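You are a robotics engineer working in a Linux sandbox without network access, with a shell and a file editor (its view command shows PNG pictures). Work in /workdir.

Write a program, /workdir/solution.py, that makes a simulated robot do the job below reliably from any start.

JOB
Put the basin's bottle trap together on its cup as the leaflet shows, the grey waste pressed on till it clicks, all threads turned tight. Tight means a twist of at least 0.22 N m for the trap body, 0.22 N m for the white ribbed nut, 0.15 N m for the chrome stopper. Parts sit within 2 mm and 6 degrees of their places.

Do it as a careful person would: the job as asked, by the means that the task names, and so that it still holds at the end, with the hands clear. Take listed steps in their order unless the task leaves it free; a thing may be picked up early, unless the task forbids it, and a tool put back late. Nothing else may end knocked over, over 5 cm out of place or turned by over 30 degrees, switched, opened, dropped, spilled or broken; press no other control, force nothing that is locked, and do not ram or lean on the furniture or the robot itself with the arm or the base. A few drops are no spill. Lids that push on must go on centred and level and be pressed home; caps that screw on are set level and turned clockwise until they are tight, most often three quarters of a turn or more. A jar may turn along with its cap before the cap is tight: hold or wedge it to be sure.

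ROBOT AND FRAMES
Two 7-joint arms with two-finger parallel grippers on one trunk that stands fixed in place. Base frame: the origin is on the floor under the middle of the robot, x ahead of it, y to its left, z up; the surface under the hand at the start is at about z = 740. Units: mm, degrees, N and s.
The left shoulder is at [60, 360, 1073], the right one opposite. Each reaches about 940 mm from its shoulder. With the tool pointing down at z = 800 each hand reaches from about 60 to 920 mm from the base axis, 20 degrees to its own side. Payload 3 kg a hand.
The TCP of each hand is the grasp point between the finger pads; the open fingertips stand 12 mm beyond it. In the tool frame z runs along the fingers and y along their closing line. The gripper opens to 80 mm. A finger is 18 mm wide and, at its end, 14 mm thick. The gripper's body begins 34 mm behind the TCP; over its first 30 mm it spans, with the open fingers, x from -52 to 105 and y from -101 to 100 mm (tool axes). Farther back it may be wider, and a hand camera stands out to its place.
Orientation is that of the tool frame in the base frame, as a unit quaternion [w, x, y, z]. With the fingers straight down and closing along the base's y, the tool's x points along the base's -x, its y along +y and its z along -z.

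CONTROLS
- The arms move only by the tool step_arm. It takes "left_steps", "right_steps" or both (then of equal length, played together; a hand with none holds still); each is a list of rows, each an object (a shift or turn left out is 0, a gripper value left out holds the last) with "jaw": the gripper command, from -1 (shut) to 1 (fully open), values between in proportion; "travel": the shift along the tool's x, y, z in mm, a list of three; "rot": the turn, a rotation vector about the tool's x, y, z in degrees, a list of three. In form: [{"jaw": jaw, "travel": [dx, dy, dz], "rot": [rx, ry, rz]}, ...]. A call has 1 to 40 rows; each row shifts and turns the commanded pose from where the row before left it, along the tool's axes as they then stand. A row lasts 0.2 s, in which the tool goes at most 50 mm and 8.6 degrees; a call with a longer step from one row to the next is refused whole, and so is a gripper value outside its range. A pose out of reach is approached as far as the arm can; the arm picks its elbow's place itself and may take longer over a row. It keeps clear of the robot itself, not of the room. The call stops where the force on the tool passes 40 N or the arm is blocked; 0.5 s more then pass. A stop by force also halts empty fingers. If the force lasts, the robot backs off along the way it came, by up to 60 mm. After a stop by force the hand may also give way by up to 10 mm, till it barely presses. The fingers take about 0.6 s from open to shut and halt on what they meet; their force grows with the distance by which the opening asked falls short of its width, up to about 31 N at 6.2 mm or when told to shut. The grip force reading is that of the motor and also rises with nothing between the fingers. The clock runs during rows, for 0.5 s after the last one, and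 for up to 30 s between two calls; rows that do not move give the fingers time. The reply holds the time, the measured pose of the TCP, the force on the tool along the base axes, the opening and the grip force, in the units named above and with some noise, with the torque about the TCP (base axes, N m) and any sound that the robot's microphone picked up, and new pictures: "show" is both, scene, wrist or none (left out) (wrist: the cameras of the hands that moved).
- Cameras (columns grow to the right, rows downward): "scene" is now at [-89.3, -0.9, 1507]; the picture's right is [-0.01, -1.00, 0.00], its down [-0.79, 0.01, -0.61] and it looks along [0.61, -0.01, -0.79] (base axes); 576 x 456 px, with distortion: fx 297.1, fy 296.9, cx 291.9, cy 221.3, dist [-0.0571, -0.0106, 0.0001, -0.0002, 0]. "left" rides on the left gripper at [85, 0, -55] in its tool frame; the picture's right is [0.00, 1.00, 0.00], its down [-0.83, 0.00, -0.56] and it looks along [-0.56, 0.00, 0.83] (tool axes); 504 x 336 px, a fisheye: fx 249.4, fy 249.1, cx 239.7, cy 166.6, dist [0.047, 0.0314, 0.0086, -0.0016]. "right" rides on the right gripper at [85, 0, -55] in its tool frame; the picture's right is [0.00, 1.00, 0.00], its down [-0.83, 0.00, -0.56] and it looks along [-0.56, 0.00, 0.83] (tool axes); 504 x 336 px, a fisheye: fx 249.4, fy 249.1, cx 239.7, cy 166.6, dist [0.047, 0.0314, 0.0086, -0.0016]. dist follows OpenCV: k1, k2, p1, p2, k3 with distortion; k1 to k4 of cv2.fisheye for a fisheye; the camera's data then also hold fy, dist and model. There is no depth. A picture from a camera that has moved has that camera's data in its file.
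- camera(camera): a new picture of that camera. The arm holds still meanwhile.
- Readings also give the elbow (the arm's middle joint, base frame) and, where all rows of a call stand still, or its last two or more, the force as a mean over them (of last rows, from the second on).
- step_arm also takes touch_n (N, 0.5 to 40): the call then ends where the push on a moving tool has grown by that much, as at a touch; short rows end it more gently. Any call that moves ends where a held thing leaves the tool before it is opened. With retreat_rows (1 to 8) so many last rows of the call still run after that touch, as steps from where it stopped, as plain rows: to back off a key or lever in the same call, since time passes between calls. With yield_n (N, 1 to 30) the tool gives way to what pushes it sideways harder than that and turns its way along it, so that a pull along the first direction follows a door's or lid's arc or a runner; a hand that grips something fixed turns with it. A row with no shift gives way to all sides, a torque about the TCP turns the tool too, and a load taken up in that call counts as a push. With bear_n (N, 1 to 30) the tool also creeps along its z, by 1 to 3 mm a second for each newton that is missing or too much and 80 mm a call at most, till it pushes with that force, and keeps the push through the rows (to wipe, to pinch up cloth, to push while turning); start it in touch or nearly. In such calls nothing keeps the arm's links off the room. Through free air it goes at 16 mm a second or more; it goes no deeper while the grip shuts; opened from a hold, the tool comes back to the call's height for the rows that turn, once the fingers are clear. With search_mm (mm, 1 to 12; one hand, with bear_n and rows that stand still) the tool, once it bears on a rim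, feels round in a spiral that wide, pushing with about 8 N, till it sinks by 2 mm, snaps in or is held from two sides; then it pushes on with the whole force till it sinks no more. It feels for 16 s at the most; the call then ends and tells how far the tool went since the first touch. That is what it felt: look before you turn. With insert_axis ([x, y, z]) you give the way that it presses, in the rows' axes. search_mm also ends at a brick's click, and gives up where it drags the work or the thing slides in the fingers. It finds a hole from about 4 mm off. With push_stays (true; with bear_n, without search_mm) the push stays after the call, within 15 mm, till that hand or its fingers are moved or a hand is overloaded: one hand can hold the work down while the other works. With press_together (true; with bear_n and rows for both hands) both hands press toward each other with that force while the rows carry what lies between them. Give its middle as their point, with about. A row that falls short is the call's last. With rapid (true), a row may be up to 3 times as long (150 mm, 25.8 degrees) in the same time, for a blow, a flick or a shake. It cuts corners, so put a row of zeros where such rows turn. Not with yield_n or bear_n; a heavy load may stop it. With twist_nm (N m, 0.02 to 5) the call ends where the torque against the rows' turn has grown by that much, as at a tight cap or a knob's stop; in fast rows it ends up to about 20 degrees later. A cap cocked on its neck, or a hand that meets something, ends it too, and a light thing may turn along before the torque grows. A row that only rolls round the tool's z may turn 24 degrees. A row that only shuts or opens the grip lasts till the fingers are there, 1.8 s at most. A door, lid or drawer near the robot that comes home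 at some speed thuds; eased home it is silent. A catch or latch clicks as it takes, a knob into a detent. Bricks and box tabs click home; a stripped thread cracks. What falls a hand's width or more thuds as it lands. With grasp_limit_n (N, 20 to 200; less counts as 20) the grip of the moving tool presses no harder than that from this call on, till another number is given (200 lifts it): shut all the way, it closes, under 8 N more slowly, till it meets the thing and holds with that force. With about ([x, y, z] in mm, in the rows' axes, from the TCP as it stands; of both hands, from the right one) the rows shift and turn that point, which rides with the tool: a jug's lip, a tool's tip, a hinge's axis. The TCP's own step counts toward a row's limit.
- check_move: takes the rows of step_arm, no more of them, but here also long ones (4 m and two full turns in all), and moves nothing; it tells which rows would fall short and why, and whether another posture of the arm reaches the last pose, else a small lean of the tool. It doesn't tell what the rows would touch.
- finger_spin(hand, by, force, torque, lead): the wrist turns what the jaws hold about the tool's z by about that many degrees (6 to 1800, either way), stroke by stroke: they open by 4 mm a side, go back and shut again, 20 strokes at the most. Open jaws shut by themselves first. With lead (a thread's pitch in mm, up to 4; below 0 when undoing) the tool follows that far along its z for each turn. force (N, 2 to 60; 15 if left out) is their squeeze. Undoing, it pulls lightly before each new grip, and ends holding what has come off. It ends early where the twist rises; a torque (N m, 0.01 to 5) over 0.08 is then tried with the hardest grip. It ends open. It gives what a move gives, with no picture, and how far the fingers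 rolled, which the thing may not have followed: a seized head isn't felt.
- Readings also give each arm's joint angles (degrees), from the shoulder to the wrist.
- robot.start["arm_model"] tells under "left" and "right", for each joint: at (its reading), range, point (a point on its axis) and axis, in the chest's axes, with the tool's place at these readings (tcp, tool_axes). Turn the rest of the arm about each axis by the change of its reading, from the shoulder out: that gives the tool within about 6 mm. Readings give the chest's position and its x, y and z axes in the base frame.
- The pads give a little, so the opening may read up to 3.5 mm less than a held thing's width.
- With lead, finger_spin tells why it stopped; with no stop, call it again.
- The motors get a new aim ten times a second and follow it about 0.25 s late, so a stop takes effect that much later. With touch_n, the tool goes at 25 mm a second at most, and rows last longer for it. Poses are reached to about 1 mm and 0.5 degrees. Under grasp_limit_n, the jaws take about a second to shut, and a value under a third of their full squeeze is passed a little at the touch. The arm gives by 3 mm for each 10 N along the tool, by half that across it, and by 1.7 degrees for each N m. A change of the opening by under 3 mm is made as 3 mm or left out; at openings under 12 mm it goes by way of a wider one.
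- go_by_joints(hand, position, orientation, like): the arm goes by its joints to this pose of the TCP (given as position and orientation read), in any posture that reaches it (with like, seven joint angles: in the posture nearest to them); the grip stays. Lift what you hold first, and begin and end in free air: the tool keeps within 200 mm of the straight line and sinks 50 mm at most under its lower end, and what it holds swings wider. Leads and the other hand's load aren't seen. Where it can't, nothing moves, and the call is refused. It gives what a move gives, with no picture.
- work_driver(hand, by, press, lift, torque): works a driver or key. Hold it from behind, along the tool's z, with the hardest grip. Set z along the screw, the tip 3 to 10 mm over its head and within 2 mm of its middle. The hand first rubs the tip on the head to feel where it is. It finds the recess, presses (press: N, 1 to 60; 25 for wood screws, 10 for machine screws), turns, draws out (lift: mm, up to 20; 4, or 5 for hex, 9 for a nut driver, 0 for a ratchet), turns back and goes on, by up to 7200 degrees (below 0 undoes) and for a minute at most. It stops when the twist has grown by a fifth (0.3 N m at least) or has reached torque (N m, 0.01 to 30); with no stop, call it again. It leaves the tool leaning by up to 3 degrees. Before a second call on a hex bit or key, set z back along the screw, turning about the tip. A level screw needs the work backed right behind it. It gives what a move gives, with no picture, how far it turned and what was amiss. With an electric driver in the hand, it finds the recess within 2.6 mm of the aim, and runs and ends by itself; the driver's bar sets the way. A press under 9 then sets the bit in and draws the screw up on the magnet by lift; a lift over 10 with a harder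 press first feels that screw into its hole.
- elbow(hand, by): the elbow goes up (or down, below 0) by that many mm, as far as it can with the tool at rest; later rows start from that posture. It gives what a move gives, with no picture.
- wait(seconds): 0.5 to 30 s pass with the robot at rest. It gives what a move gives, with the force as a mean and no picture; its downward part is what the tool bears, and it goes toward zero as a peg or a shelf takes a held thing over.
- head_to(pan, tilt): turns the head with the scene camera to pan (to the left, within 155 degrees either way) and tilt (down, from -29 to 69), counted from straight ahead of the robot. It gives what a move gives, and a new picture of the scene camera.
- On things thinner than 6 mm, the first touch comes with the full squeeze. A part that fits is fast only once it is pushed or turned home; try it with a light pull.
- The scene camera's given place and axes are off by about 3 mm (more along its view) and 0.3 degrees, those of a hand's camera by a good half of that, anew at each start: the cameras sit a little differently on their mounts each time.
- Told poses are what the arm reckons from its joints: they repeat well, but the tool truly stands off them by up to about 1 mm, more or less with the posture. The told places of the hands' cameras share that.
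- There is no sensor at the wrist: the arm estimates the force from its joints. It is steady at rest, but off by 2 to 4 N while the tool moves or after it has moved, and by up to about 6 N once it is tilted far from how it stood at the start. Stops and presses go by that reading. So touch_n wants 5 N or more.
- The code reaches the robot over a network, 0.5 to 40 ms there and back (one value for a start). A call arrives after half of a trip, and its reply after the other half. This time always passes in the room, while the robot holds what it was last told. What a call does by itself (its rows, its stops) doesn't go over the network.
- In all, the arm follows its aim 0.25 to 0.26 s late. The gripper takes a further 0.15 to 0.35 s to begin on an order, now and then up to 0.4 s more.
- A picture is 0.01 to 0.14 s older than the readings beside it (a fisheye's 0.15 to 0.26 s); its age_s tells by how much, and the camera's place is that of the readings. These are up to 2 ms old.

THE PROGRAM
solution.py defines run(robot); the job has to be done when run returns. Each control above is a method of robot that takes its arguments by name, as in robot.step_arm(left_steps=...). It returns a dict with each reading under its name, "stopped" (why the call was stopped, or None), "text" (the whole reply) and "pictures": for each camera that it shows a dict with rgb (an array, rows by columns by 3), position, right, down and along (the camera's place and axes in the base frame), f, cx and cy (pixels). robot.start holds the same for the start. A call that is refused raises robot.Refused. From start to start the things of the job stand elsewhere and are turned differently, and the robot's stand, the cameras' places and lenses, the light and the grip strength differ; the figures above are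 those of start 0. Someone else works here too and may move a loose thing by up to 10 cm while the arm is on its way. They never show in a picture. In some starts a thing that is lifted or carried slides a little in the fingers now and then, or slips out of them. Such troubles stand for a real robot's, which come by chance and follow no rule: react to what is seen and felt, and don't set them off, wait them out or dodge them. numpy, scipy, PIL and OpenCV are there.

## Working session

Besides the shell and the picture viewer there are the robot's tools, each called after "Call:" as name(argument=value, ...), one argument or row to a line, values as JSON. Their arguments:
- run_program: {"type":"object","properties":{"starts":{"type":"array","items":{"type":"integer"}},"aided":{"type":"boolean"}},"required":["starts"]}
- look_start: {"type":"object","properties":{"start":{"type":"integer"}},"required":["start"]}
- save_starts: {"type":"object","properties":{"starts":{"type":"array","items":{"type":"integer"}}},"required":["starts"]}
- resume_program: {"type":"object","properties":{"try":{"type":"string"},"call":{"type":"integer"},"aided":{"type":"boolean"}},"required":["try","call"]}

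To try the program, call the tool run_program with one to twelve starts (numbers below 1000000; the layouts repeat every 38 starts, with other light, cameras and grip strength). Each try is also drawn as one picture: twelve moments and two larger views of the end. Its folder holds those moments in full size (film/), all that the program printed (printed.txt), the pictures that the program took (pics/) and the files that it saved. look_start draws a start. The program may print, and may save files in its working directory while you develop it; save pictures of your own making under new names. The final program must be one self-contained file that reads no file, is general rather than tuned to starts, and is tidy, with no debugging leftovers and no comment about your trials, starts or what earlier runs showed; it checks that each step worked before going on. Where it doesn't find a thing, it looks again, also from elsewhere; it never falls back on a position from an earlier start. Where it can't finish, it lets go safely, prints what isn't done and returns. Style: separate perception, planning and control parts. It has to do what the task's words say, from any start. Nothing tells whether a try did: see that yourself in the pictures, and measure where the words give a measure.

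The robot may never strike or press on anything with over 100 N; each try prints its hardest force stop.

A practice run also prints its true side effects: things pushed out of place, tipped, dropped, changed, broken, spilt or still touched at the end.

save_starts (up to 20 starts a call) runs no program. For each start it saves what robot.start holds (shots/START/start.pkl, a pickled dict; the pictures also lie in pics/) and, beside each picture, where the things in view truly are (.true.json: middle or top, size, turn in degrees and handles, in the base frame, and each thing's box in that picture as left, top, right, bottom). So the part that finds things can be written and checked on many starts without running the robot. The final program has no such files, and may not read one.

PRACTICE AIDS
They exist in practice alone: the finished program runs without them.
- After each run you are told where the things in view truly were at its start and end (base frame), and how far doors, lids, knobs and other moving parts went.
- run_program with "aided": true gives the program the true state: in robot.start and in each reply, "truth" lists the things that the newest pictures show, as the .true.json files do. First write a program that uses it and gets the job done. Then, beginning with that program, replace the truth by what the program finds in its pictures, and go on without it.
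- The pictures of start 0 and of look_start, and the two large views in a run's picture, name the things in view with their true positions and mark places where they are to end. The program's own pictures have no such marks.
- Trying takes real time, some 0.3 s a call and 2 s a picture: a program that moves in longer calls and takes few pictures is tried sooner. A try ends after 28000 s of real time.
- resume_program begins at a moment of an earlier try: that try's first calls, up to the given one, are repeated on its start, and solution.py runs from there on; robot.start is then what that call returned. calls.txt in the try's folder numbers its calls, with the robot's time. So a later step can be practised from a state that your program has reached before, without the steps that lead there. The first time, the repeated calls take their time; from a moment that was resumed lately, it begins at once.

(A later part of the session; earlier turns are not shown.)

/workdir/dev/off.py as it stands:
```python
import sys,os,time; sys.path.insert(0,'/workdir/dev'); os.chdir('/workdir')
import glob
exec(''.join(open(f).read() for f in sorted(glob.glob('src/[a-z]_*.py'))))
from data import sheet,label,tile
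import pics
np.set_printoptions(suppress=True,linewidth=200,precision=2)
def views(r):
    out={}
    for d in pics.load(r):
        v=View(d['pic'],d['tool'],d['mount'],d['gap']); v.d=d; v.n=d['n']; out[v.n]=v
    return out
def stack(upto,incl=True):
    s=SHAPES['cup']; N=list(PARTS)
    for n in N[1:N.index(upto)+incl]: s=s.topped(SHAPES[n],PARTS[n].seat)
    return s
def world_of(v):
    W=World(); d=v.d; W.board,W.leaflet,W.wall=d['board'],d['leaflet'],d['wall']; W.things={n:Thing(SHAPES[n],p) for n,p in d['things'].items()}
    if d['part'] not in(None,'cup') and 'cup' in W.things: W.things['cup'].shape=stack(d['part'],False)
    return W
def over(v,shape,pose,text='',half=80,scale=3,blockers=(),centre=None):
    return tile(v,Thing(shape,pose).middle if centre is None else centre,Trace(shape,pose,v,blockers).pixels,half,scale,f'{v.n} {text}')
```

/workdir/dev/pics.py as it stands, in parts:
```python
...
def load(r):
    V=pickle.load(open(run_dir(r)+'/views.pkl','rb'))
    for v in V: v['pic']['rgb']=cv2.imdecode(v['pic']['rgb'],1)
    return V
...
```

Call:
run_program(
  starts=[136,137,138,139,140,141,142,143,144,145,146,147],
  aided=false,
)

```text
start 136: the program ran to its end; ended at 1538 s after 819 calls; force stops 0; side effects: none; picture: runs/066_start136/film.png
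truly, at the start (base frame, mm): trap cup middle [478.0, 26.0, 776.0], turned 106.0 degrees; red seal middle [486.0, 130.0, 760.0], turned -85.0 degrees; chrome pipe middle [406.0, -29.0, 786.0], turned 29.0 degrees; blue washer middle [737.0, -215.0, 751.0], turned -140.0 degrees; black gasket middle [661.0, -266.0, 761.0], turned -85.0 degrees; chrome strainer middle [444.0, 326.0, 747.0], turned 81.0 degrees; trap body middle [692.0, 207.0, 770.0], turned 162.0 degrees; white ribbed nut middle [586.0, 178.0, 761.0], turned 174.0 degrees; grey waste middle [786.0, -106.0, 761.0], turned 36.0 degrees; chrome stopper middle [633.0, -169.0, 762.0], turned 6.0 degrees; trap parts board middle [569.0, -14.0, 749.0], turned -85.0 degrees
truly, at the end (base frame, mm): trap cup middle [623.0, 21.0, 776.0], turned 28.0 degrees; red seal middle [623.0, 21.0, 788.0], turned -134.0 degrees; chrome pipe middle [623.0, 21.0, 877.0], turned -79.0 degrees; black gasket middle [623.0, 21.0, 937.0], turned -27.0 degrees; chrome strainer middle [623.0, 21.0, 938.0], turned -5.0 degrees; trap body middle [609.0, 27.0, 833.0], turned 159.0 degrees; white ribbed nut middle [623.0, 21.0, 877.0], turned 114.0 degrees; grey waste middle [623.0, 21.0, 930.0], turned 10.0 degrees; chrome stopper middle [623.0, 21.0, 956.0], turned -175.0 degrees
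While fitting the black gasket: the fingers shut to 40 mm on the black gasket.
The trap is put together.

start 137: the program ran to its end; ended at 1474 s after 799 calls; force stops 0; side effects: none; picture: runs/066_start137/film.png
truly, at the start (base frame, mm): trap cup middle [545.0, -149.0, 776.0], turned -144.0 degrees; red seal middle [533.0, 41.0, 760.0], turned -103.0 degrees; chrome pipe middle [693.0, -63.0, 796.0], turned 80.0 degrees; blue washer middle [393.0, -256.0, 754.0], turned 132.0 degrees; black gasket middle [581.0, -390.0, 761.0], turned -103.0 degrees; chrome strainer middle [623.0, -2.0, 756.0], turned 33.0 degrees; trap body middle [458.0, -88.0, 775.0], turned 3.0 degrees; white ribbed nut middle [501.0, 141.0, 761.0], turned 179.0 degrees; grey waste middle [753.0, -278.0, 761.0], turned 58.0 degrees; chrome stopper middle [445.0, -175.0, 762.0], turned -149.0 degrees; trap parts board middle [569.0, -121.0, 749.0], turned -103.0 degrees
truly, at the end (base frame, mm): trap cup middle [575.0, -190.0, 776.0], turned 127.0 degrees; red seal middle [575.0, -190.0, 788.0], turned 177.0 degrees; chrome pipe middle [575.0, -190.0, 877.0], turned -86.0 degrees; black gasket middle [575.0, -190.0, 937.0], turned -3.0 degrees; chrome strainer middle [575.0, -190.0, 938.0], turned 82.0 degrees; trap body middle [585.0, -202.0, 833.0], turned -51.0 degrees; white ribbed nut middle [575.0, -190.0, 877.0], turned 27.0 degrees; grey waste middle [575.0, -190.0, 930.0], turned -127.0 degrees; chrome stopper middle [575.0, -190.0, 956.0], turned 35.0 degrees
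The trap is put together.

start 138: the program ran to its end; ended at 1434 s after 783 calls; force stops 0; side effects: none; picture: runs/066_start138/film.png
truly, at the start (base frame, mm): trap cup middle [610.0, -205.0, 776.0], turned 16.0 degrees; red seal middle [632.0, -46.0, 760.0], turned -101.0 degrees; chrome pipe middle [513.0, -189.0, 786.0], turned -130.0 degrees; blue washer middle [828.0, -187.0, 751.0], turned 175.0 degrees; black gasket middle [690.0, -475.0, 761.0], turned -101.0 degrees; chrome strainer middle [550.0, -109.0, 756.0], turned 84.0 degrees; trap body middle [783.0, 114.0, 771.0], turned -76.0 degrees; white ribbed nut middle [568.0, 33.0, 759.0], turned -39.0 degrees; grey waste middle [805.0, -362.0, 765.0], turned 165.0 degrees; chrome stopper middle [732.0, -147.0, 762.0], turned 106.0 degrees; trap parts board middle [672.0, -206.0, 749.0], turned -101.0 degrees
truly, at the end (base frame, mm): trap cup middle [678.0, 65.0, 776.0], turned 17.0 degrees; red seal middle [679.0, 65.0, 788.0], turned -114.0 degrees; chrome pipe middle [678.0, 65.0, 877.0], turned 135.0 degrees; black gasket middle [678.0, 65.0, 937.0], turned 83.0 degrees; chrome strainer middle [678.0, 64.0, 938.0], turned -120.0 degrees; trap body middle [667.0, 55.0, 833.0], turned -139.0 degrees; white ribbed nut middle [678.0, 65.0, 877.0], turned -75.0 degrees; grey waste middle [678.0, 65.0, 930.0], turned 38.0 degrees; chrome stopper middle [678.0, 65.0, 956.0], turned 116.0 degrees
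The trap is put together.

start 139: the program ran to its end; ended at 1378 s after 741 calls; force stops 0; side effects: none; picture: runs/066_start139/film.png
truly, at the start (base frame, mm): trap cup middle [526.0, -16.0, 776.0], turned -59.0 degrees; red seal middle [461.0, 151.0, 760.0], turned -95.0 degrees; chrome pipe middle [559.0, -108.0, 796.0], turned 139.0 degrees; blue washer middle [370.0, -36.0, 753.0], turned 171.0 degrees; black gasket middle [565.0, -269.0, 761.0], turned -95.0 degrees; chrome strainer middle [570.0, 135.0, 756.0], turned 42.0 degrees; trap body middle [580.0, 289.0, 775.0], turned -71.0 degrees; white ribbed nut middle [415.0, 329.0, 758.0], turned 54.0 degrees; grey waste middle [629.0, -118.0, 775.0], turned 167.0 degrees; chrome stopper middle [672.0, -19.0, 752.0], turned -106.0 degrees; trap parts board middle [518.0, -4.0, 749.0], turned -95.0 degrees; trap leaflet middle [875.0, 70.0, 873.0], turned -105.0 degrees
truly, at the end (base frame, mm): trap cup middle [473.0, 11.0, 776.0], turned -57.0 degrees; red seal middle [474.0, 11.0, 788.0], turned -58.0 degrees; chrome pipe middle [473.0, 11.0, 877.0], turned 39.0 degrees; black gasket middle [473.0, 10.0, 937.0], turned -170.0 degrees; chrome strainer middle [473.0, 11.0, 938.0], turned -115.0 degrees; trap body middle [483.0, 22.0, 833.0], turned 49.0 degrees; white ribbed nut middle [473.0, 11.0, 877.0], turned 154.0 degrees; grey waste middle [473.0, 11.0, 930.0], turned 67.0 degrees; chrome stopper middle [473.0, 11.0, 956.0], turned 111.0 degrees
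The trap is put together.

start 140: the program ran to its end; ended at 1715 s after 931 calls; force stops 0; side effects: none; picture: runs/066_start140/film.png
truly, at the start (base frame, mm): trap cup middle [460.0, 1.0, 776.0], turned 30.0 degrees; red seal middle [484.0, 212.0, 760.0], turned -87.0 degrees; chrome pipe middle [590.0, 223.0, 796.0], turned -102.0 degrees; blue washer middle [712.0, -42.0, 753.0], turned -35.0 degrees; black gasket middle [645.0, -190.0, 761.0], turned -87.0 degrees; chrome strainer middle [410.0, 293.0, 756.0], turned 161.0 degrees; trap body middle [728.0, 180.0, 767.0], turned 69.0 degrees; white ribbed nut middle [412.0, 383.0, 758.0], turned -116.0 degrees; grey waste middle [486.0, -339.0, 761.0], turned -37.0 degrees; chrome stopper middle [701.0, 304.0, 752.0], turned 65.0 degrees; trap parts board middle [561.0, 66.0, 749.0], turned -87.0 degrees; trap leaflet middle [942.0, 143.0, 873.0], turned -89.0 degrees
truly, at the end (base frame, mm): trap cup middle [563.0, 62.0, 776.0], turned -5.0 degrees; red seal middle [563.0, 62.0, 788.0], turned -145.0 degrees; chrome pipe middle [563.0, 62.0, 877.0], turned 37.0 degrees; black gasket middle [564.0, 62.0, 937.0], turned 103.0 degrees; chrome strainer middle [563.0, 62.0, 938.0], turned -28.0 degrees; trap body middle [577.0, 68.0, 833.0], turned 24.0 degrees; white ribbed nut middle [563.0, 62.0, 877.0], turned -69.0 degrees; grey waste middle [563.0, 62.0, 930.0], turned 64.0 degrees; chrome stopper middle [563.0, 62.0, 956.0], turned -97.0 degrees
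While fitting the trap body: the right hand was stopped: stopped in row 1 (left hand): the held thing left the tool; the commanded pose is now the measured one.
While fitting the chrome stopper: the left hand was stopped: stopped in row 5 (left hand): the held thing left the tool; the commanded pose is now the measured one.
The trap is put together.

start 141: the program ran to its end; ended at 1547 s after 818 calls; force stops 0; side effects: none; picture: runs/066_start141/film.png
truly, at the start (base frame, mm): trap cup middle [677.0, 186.0, 776.0], turned -86.0 degrees; red seal middle [595.0, 231.0, 760.0], turned -78.0 degrees; chrome pipe middle [736.0, 209.0, 796.0], turned 22.0 degrees; blue washer middle [726.0, -66.0, 754.0], turned 148.0 degrees; black gasket middle [818.0, -140.0, 761.0], turned -78.0 degrees; chrome strainer middle [563.0, 119.0, 756.0], turned -98.0 degrees; trap body middle [754.0, 392.0, 774.0], turned -76.0 degrees; white ribbed nut middle [816.0, 249.0, 758.0], turned 53.0 degrees; grey waste middle [558.0, -42.0, 769.0], turned 38.0 degrees; chrome stopper middle [618.0, -174.0, 762.0], turned 82.0 degrees; trap parts board middle [695.0, 99.0, 749.0], turned -78.0 degrees
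truly, at the end (base frame, mm): trap cup middle [690.0, 52.0, 776.0], turned -83.0 degrees; red seal middle [690.0, 53.0, 788.0], turned -115.0 degrees; chrome pipe middle [690.0, 53.0, 877.0], turned -110.0 degrees; black gasket middle [689.0, 53.0, 937.0], turned 85.0 degrees; chrome strainer middle [689.0, 52.0, 938.0], turned 29.0 degrees; trap body middle [695.0, 67.0, 833.0], turned 68.0 degrees; white ribbed nut middle [690.0, 52.0, 877.0], turned 152.0 degrees; grey waste middle [690.0, 52.0, 930.0], turned -34.0 degrees; chrome stopper middle [690.0, 52.0, 956.0], turned 151.0 degrees
While fitting the white ribbed nut: the left hand was stopped: stopped in row 9 (left hand): the held thing left the tool; the commanded pose is now the measured one.
The trap is put together.

start 142: the program ran to its end; ended at 1684 s after 902 calls; force stops 0; side effects: none; picture: runs/066_start142/film.png
truly, at the start (base frame, mm): trap cup middle [691.0, 126.0, 776.0], turned 42.0 degrees; red seal middle [605.0, 204.0, 760.0], turned -82.0 degrees; chrome pipe middle [535.0, 37.0, 786.0], turned 100.0 degrees; blue washer middle [604.0, -174.0, 754.0], turned 158.0 degrees; black gasket middle [802.0, -182.0, 761.0], turned -82.0 degrees; chrome strainer middle [640.0, 397.0, 753.0], turned 20.0 degrees; trap body middle [824.0, 298.0, 767.0], turned -88.0 degrees; white ribbed nut middle [556.0, 340.0, 761.0], turned -116.0 degrees; grey waste middle [701.0, -48.0, 775.0], turned -101.0 degrees; chrome stopper middle [847.0, 138.0, 752.0], turned 17.0 degrees; trap parts board middle [696.0, 66.0, 749.0], turned -82.0 degrees
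truly, at the end (base frame, mm): trap cup middle [657.0, 71.0, 776.0], turned 15.0 degrees; red seal middle [658.0, 70.0, 788.0], turned -162.0 degrees; chrome pipe middle [657.0, 70.0, 877.0], turned 173.0 degrees; black gasket middle [657.0, 71.0, 937.0], turned -86.0 degrees; chrome strainer middle [658.0, 71.0, 938.0], turned -102.0 degrees; trap body middle [670.0, 79.0, 833.0], turned 34.0 degrees; white ribbed nut middle [657.0, 71.0, 877.0], turned 13.0 degrees; grey waste middle [657.0, 71.0, 930.0], turned -94.0 degrees; chrome stopper middle [657.0, 71.0, 956.0], turned 31.0 degrees
While fitting the white ribbed nut: the white ribbed nut no longer lies as it did.
While fitting the chrome stopper: the left hand was stopped: stopped in row 9 (left hand): the held thing left the tool; the commanded pose is now the measured one.
While fitting the chrome stopper: the left hand was stopped: stopped in row 10 (left hand): the held thing left the tool; the commanded pose is now the measured one.
While fitting the chrome stopper: the left hand was stopped: stopped in row 8 (left hand): the held thing left the tool; the commanded pose is now the measured one.
The trap is put together.

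start 143: the program ran to its end; ended at 1523 s after 828 calls; force stops 0; side effects: none; picture: runs/066_start143/film.png
truly, at the start (base frame, mm): trap cup middle [554.0, -83.0, 776.0], turned 10.0 degrees; red seal middle [505.0, 129.0, 760.0], turned -87.0 degrees; chrome pipe middle [621.0, -79.0, 796.0], turned 14.0 degrees; blue washer middle [428.0, -2.0, 750.0], turned -158.0 degrees; black gasket middle [664.0, -274.0, 761.0], turned -87.0 degrees; chrome strainer middle [637.0, 53.0, 756.0], turned -174.0 degrees; trap body middle [656.0, 260.0, 775.0], turned 180.0 degrees; white ribbed nut middle [439.0, 263.0, 761.0], turned -42.0 degrees; grey waste middle [528.0, -247.0, 775.0], turned -51.0 degrees; chrome stopper middle [712.0, 183.0, 762.0], turned -31.0 degrees; trap parts board middle [582.0, -18.0, 749.0], turned -87.0 degrees
truly, at the end (base frame, mm): trap cup middle [520.0, -102.0, 776.0], turned 49.0 degrees; red seal middle [521.0, -102.0, 788.0], turned -24.0 degrees; chrome pipe middle [521.0, -101.0, 877.0], turned -51.0 degrees; black gasket middle [520.0, -101.0, 937.0], turned 58.0 degrees; chrome strainer middle [520.0, -101.0, 938.0], turned -117.0 degrees; trap body middle [523.0, -87.0, 833.0], turned 78.0 degrees; white ribbed nut middle [520.0, -102.0, 877.0], turned 108.0 degrees; grey waste middle [520.0, -102.0, 930.0], turned 14.0 degrees; chrome stopper middle [520.0, -102.0, 956.0], turned 103.0 degrees
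While fitting the blue washer: the blue washer caught on the rim.
The trap is put together.

start 144: the program ran to its end; ended at 1500 s after 811 calls; force stops 0; side effects: none; picture: runs/066_start144/film.png
truly, at the start (base frame, mm): trap cup middle [600.0, -63.0, 776.0], turned 49.0 degrees; red seal middle [570.0, 160.0, 760.0], turned -84.0 degrees; chrome pipe middle [790.0, -166.0, 796.0], turned -26.0 degrees; blue washer middle [566.0, -167.0, 754.0], turned 45.0 degrees; black gasket middle [754.0, -232.0, 761.0], turned -84.0 degrees; chrome strainer middle [702.0, 111.0, 756.0], turned -170.0 degrees; trap body middle [684.0, 255.0, 775.0], turned 64.0 degrees; white ribbed nut middle [516.0, 300.0, 761.0], turned -172.0 degrees; grey waste middle [618.0, -285.0, 775.0], turned 98.0 degrees; chrome stopper middle [531.0, 73.0, 762.0], turned -69.0 degrees; trap parts board middle [656.0, 19.0, 749.0], turned -84.0 degrees
truly, at the end (base frame, mm): trap cup middle [660.0, -64.0, 776.0], turned 118.0 degrees; chrome pipe middle [660.0, -64.0, 877.0], turned 71.0 degrees; black gasket middle [659.0, -63.0, 937.0], turned 53.0 degrees; chrome strainer middle [660.0, -63.0, 938.0], turned -23.0 degrees; trap body middle [648.0, -54.0, 833.0], turned 140.0 degrees; white ribbed nut middle [660.0, -64.0, 877.0], turned 113.0 degrees; grey waste middle [660.0, -64.0, 930.0], turned -112.0 degrees; chrome stopper middle [660.0, -64.0, 956.0], turned 165.0 degrees
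The trap is put together.

start 145: the program ran to its end; ended at 1453 s after 789 calls; force stops 0; side effects: none; picture: runs/066_start145/film.png
truly, at the start (base frame, mm): trap cup middle [618.0, 29.0, 776.0], turned 138.0 degrees; red seal middle [553.0, 143.0, 760.0], turned -87.0 degrees; chrome pipe middle [771.0, -110.0, 796.0], turned 73.0 degrees; blue washer middle [474.0, 15.0, 750.0], turned -123.0 degrees; black gasket middle [715.0, -259.0, 761.0], turned -87.0 degrees; chrome strainer middle [622.0, -152.0, 756.0], turned 101.0 degrees; trap body middle [647.0, 325.0, 774.0], turned -43.0 degrees; white ribbed nut middle [752.0, 97.0, 761.0], turned 0.0 degrees; grey waste middle [584.0, -305.0, 775.0], turned -167.0 degrees; chrome stopper middle [638.0, 124.0, 762.0], turned -160.0 degrees; trap parts board middle [631.0, -3.0, 749.0], turned -87.0 degrees
truly, at the end (base frame, mm): trap cup middle [657.0, -17.0, 776.0], turned 55.0 degrees; red seal middle [657.0, -17.0, 788.0], turned 119.0 degrees; chrome pipe middle [657.0, -17.0, 877.0], turned -156.0 degrees; black gasket middle [657.0, -17.0, 937.0], turned 59.0 degrees; chrome strainer middle [657.0, -16.0, 938.0], turned 153.0 degrees; trap body middle [670.0, -24.0, 833.0], turned -30.0 degrees; white ribbed nut middle [657.0, -17.0, 877.0], turned 9.0 degrees; grey waste middle [657.0, -17.0, 930.0], turned -18.0 degrees; chrome stopper middle [657.0, -17.0, 956.0], turned 63.0 degrees
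While fitting the chrome stopper: the left hand was stopped: stopped in row 10 (left hand): the held thing left the tool; the commanded pose is now the measured one.
While fitting the chrome stopper: the right hand was stopped: stopped in row 9 (right hand): the held thing left the tool; the commanded pose is now the measured one.
The trap is put together.

start 146: the program ran to its end; ended at 1574 s after 841 calls; force stops 0; side effects: none; picture: runs/066_start146/film.png
truly, at the start (base frame, mm): trap cup middle [495.0, -69.0, 776.0], turned 108.0 degrees; red seal middle [473.0, 142.0, 760.0], turned -85.0 degrees; chrome pipe middle [510.0, -407.0, 755.0], turned 104.0 degrees; blue washer middle [722.0, -248.0, 754.0], turned 14.0 degrees; black gasket middle [649.0, -254.0, 761.0], turned -85.0 degrees; chrome strainer middle [654.0, 40.0, 756.0], turned 14.0 degrees; trap body middle [566.0, 212.0, 775.0], turned 18.0 degrees; white ribbed nut middle [422.0, 334.0, 757.0], turned -144.0 degrees; grey waste middle [416.0, -248.0, 770.0], turned 27.0 degrees; chrome stopper middle [493.0, -186.0, 762.0], turned -154.0 degrees; trap parts board middle [556.0, -1.0, 749.0], turned -85.0 degrees
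truly, at the end (base frame, mm): trap cup middle [644.0, -104.0, 776.0], turned -118.0 degrees; chrome pipe middle [645.0, -104.0, 877.0], turned -179.0 degrees; black gasket middle [644.0, -105.0, 937.0], turned 145.0 degrees; chrome strainer middle [645.0, -105.0, 938.0], turned -141.0 degrees; trap body middle [629.0, -103.0, 833.0], turned 175.0 degrees; white ribbed nut middle [644.0, -104.0, 877.0], turned 16.0 degrees; grey waste middle [644.0, -104.0, 930.0], turned -60.0 degrees; chrome stopper middle [644.0, -104.0, 956.0], turned 144.0 degrees
While fitting the chrome pipe: the right hand was stopped: stopped in row 10 (right hand): the held thing left the tool; the commanded pose is now the measured one.
While fitting the blue washer: the right hand was stopped: stopped in row 9 (right hand): the held thing left the tool; the commanded pose is now the measured one.
While fitting the blue washer: the left hand was stopped: stopped in row 8 (left hand): the held thing left the tool; the commanded pose is now the measured one.
While fitting the white ribbed nut: the left hand was stopped: stopped in row 7 (left hand): the held thing left the tool; the commanded pose is now the measured one.
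The trap is put together.

start 147: the program ran to its end; ended at 1561 s after 844 calls; force stops 0; side effects: none; picture: runs/066_start147/film.png
truly, at the start (base frame, mm): trap cup middle [572.0, -36.0, 776.0], turned -54.0 degrees; red seal middle [505.0, 57.0, 760.0], turned -88.0 degrees; chrome pipe middle [671.0, -252.0, 796.0], turned 138.0 degrees; blue washer middle [541.0, -199.0, 754.0], turned -129.0 degrees; black gasket middle [662.0, -347.0, 761.0], turned -88.0 degrees; chrome strainer middle [710.0, 67.0, 756.0], turned -50.0 degrees; trap body middle [655.0, 169.0, 775.0], turned 68.0 degrees; white ribbed nut middle [516.0, 200.0, 761.0], turned -102.0 degrees; grey waste middle [530.0, -304.0, 775.0], turned -72.0 degrees; chrome stopper middle [425.0, -222.0, 755.0], turned 13.0 degrees; trap parts board middle [581.0, -90.0, 749.0], turned -88.0 degrees
truly, at the end (base frame, mm): trap cup middle [620.0, -95.0, 776.0], turned -46.0 degrees; red seal middle [621.0, -95.0, 788.0], turned -78.0 degrees; chrome pipe middle [621.0, -95.0, 877.0], turned -1.0 degrees; black gasket middle [621.0, -95.0, 937.0], turned 40.0 degrees; chrome strainer middle [621.0, -95.0, 938.0], turned 84.0 degrees; trap body middle [630.0, -83.0, 833.0], turned 53.0 degrees; white ribbed nut middle [620.0, -95.0, 877.0], turned -74.0 degrees; grey waste middle [620.0, -95.0, 930.0], turned 116.0 degrees; chrome stopper middle [620.0, -95.0, 956.0], turned 88.0 degrees
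truly, parts that move: entrance handle turns from 0 (shut) to 35 (open) degrees: -0 at the start, -0 to -0 on the way, -0 at the end
The trap is put together.
```

```bash
cd /workdir; ls runs/066_start144; ls runs/066_start144/pics | wc -l; sed -n '300,306p' runs/066_start144/calls.txt | cut -c1-260; cat dev/plainpics.py dev/plain.py; cmp solution.py dev/final_066.py && echo same
```

```text
calls.txt
film
film.png
pics
printed.txt
solution.py
292
300 598.5 s step_arm
301 600.1 s step_arm
302 602.7 s step_arm
303 604.5 s step_arm
304 606.1 s step_arm
305 608.2 s step_arm
306 609.9 s step_arm
import sys,json,glob,os,cv2,numpy as np
# usage: RUNDIR a b  -> lists pictures; RUNDIR n,n,n -> v.png
d='/workdir/runs/'+sys.argv[1]+'/pics/'
F=sorted(glob.glob(d+'*.png'),key=lambda f:int(os.path.basename(f).split('_')[0]))
num=lambda f:int(os.path.basename(f).split('_')[0])
if len(sys.argv)>3:
    for f in F:
        if int(sys.argv[2])<=num(f)<=int(sys.argv[3]):
            j=json.load(open(f[:-3]+'json')); print(os.path.basename(f)[:-4],np.round(j['position']).astype(int),np.round(j['along'],2))
else:
    N=[int(x) for x in sys.argv[2].split(',')]; ims=[]
    for f in F:
        if num(f) in N:
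            im=cv2.resize(cv2.imread(f),(504,336)); cv2.putText(im,os.path.basename(f)[:-4],(4,16),0,0.55,(0,255,255),1); ims.append(im)
    while len(ims)%3: ims.append(ims[0]*0)
    cv2.imwrite('/workdir/v.png',np.vstack([np.hstack(ims[i:i+3]) for i in range(0,len(ims),3)]))
exec(open('/workdir/dev/off.py').read())
import json
def ppic(run,n,side='*'):
    f=glob.glob(f'/workdir/runs/{run}/pics/%03d_{side}.png'%n)[0]; p=json.load(open(f[:-3]+'json')); p['rgb']=cv2.imread(f)[...,::-1].copy(); return p,f.split('_')[-1][:-4]
@functools.cache
def pmount(run,side): return find_mount(ppic(run,0,side)[0])
def pview(run,n,gap=40):
    p,side=ppic(run,n); tool=View(p).camera@inverse(CAMERA_MOUNT); v=View(p,tool,pmount(run,side),gap); v.n=n; return v
import pickle
@functools.cache
def ptold(run,side):
    S=pickle.load(open('/workdir/shots/%s/start.pkl'%run.split('start')[1],'rb')); T=shift(*S[side+'_position']); T[:3,:3]=Rotation.from_quat(np.roll(S[side+'_orientation'],-1)).as_matrix()
    return inverse(T)@View(S['pictures'][side]).camera
def pview(run,n,gap=40):
    p,side=ppic(run,n); tool=View(p).camera@inverse(ptold(run,side)); v=View(p,tool,pmount(run,side),gap); v.n=n; return v
same
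```

View /workdir/runs/066_start146/film.png

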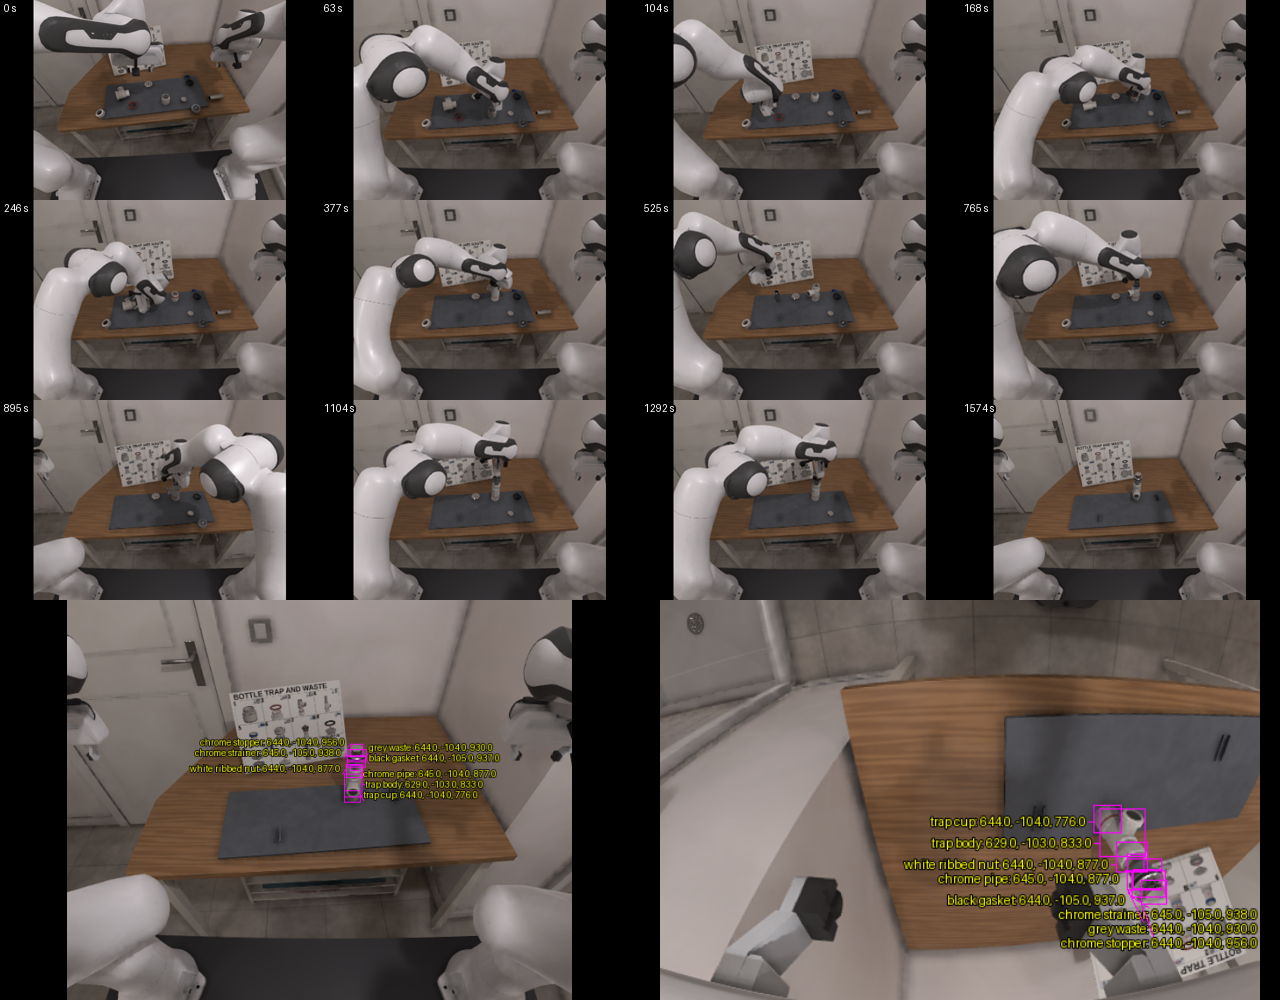

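```bash
cd /workdir && cat > dev/rings.py <<'E'
import sys,json,glob,os,cv2,numpy as np
num=lambda f:int(os.path.basename(f).split('_')[0])
tiles=[]
for d in sorted(glob.glob(f'/workdir/runs/{sys.argv[1]}_start*')):
    F=sorted([f for f in glob.glob(d+'/pics/*.png') if 'scene' not in f],key=num); best={}
    for f in F:
        j=json.load(open(f[:-3]+'json'))
        if not -0.9<j['along'][2]<-0.55: continue
        im=cv2.imread(f); c=cv2.GaussianBlur(im,(0,0),1).astype(float)+6
        w=np.log(c[...,2]/c[...,0]); w-=np.median(w[:230,170:310]); g=np.log(c[...,2]/c[...,1])
        for k,m,n in(('red',(g>0.6),150),('blue',w<-0.6,120)):
            m=m[60:230,190:290]
            if m.sum()>n:
                yy,xx=np.nonzero(m)
                if k=='red' and j['position'][2]>945: continue
                best[k]=(im,int(yy.mean())+60,int(xx.mean())+190,num(f))
    for k in('red','blue'):
        im,y,x,n=best[k]; t=cv2.resize(im[max(y-60,0):max(y-60,0)+110,x-55:x+55],(200,200),interpolation=cv2.INTER_CUBIC)
        cv2.putText(t,f"{d.split('start')[1]} #{n}",(3,14),0,0.5,(0,255,255),1); tiles.append(t)
cv2.imwrite('/workdir/v.png',np.vstack([np.hstack(tiles[i:i+6]) for i in range(0,len(tiles),6)]))
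E
python dev/rings.py 066
```

```text
(no output)
```

View /workdir/v.png

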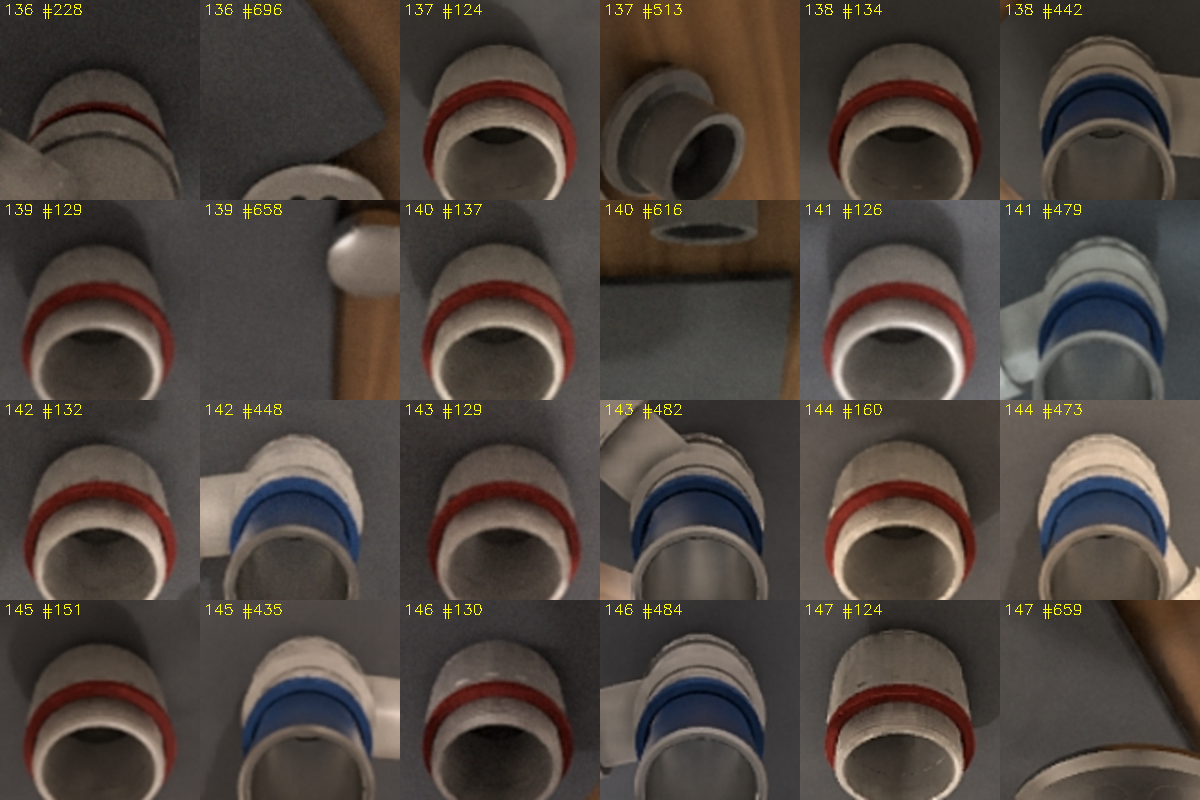

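```bash
cd /workdir && sed -i "s/if k=='red' and j\['position'\]\[2\]>945: continue/if (k=='red' and j['position'][2]>945) or (k=='blue' and not 1000<j['position'][2]<1055): continue/" dev/rings.py && python dev/rings.py 066 && python - <<'E'
import cv2,numpy as np
im=cv2.imread('/workdir/v.png'); T=[im[r*200:r*200+200,c*200:c*200+200] for r in range(4) for c in range(6)]
cv2.imwrite('/workdir/v.png',np.hstack([T[2*i+1] for i in (0,1,3,4,11)]))
E
```

```text
(no output)
```

View /workdir/v.png

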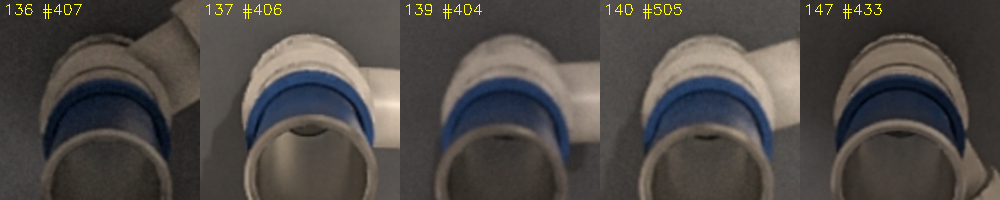

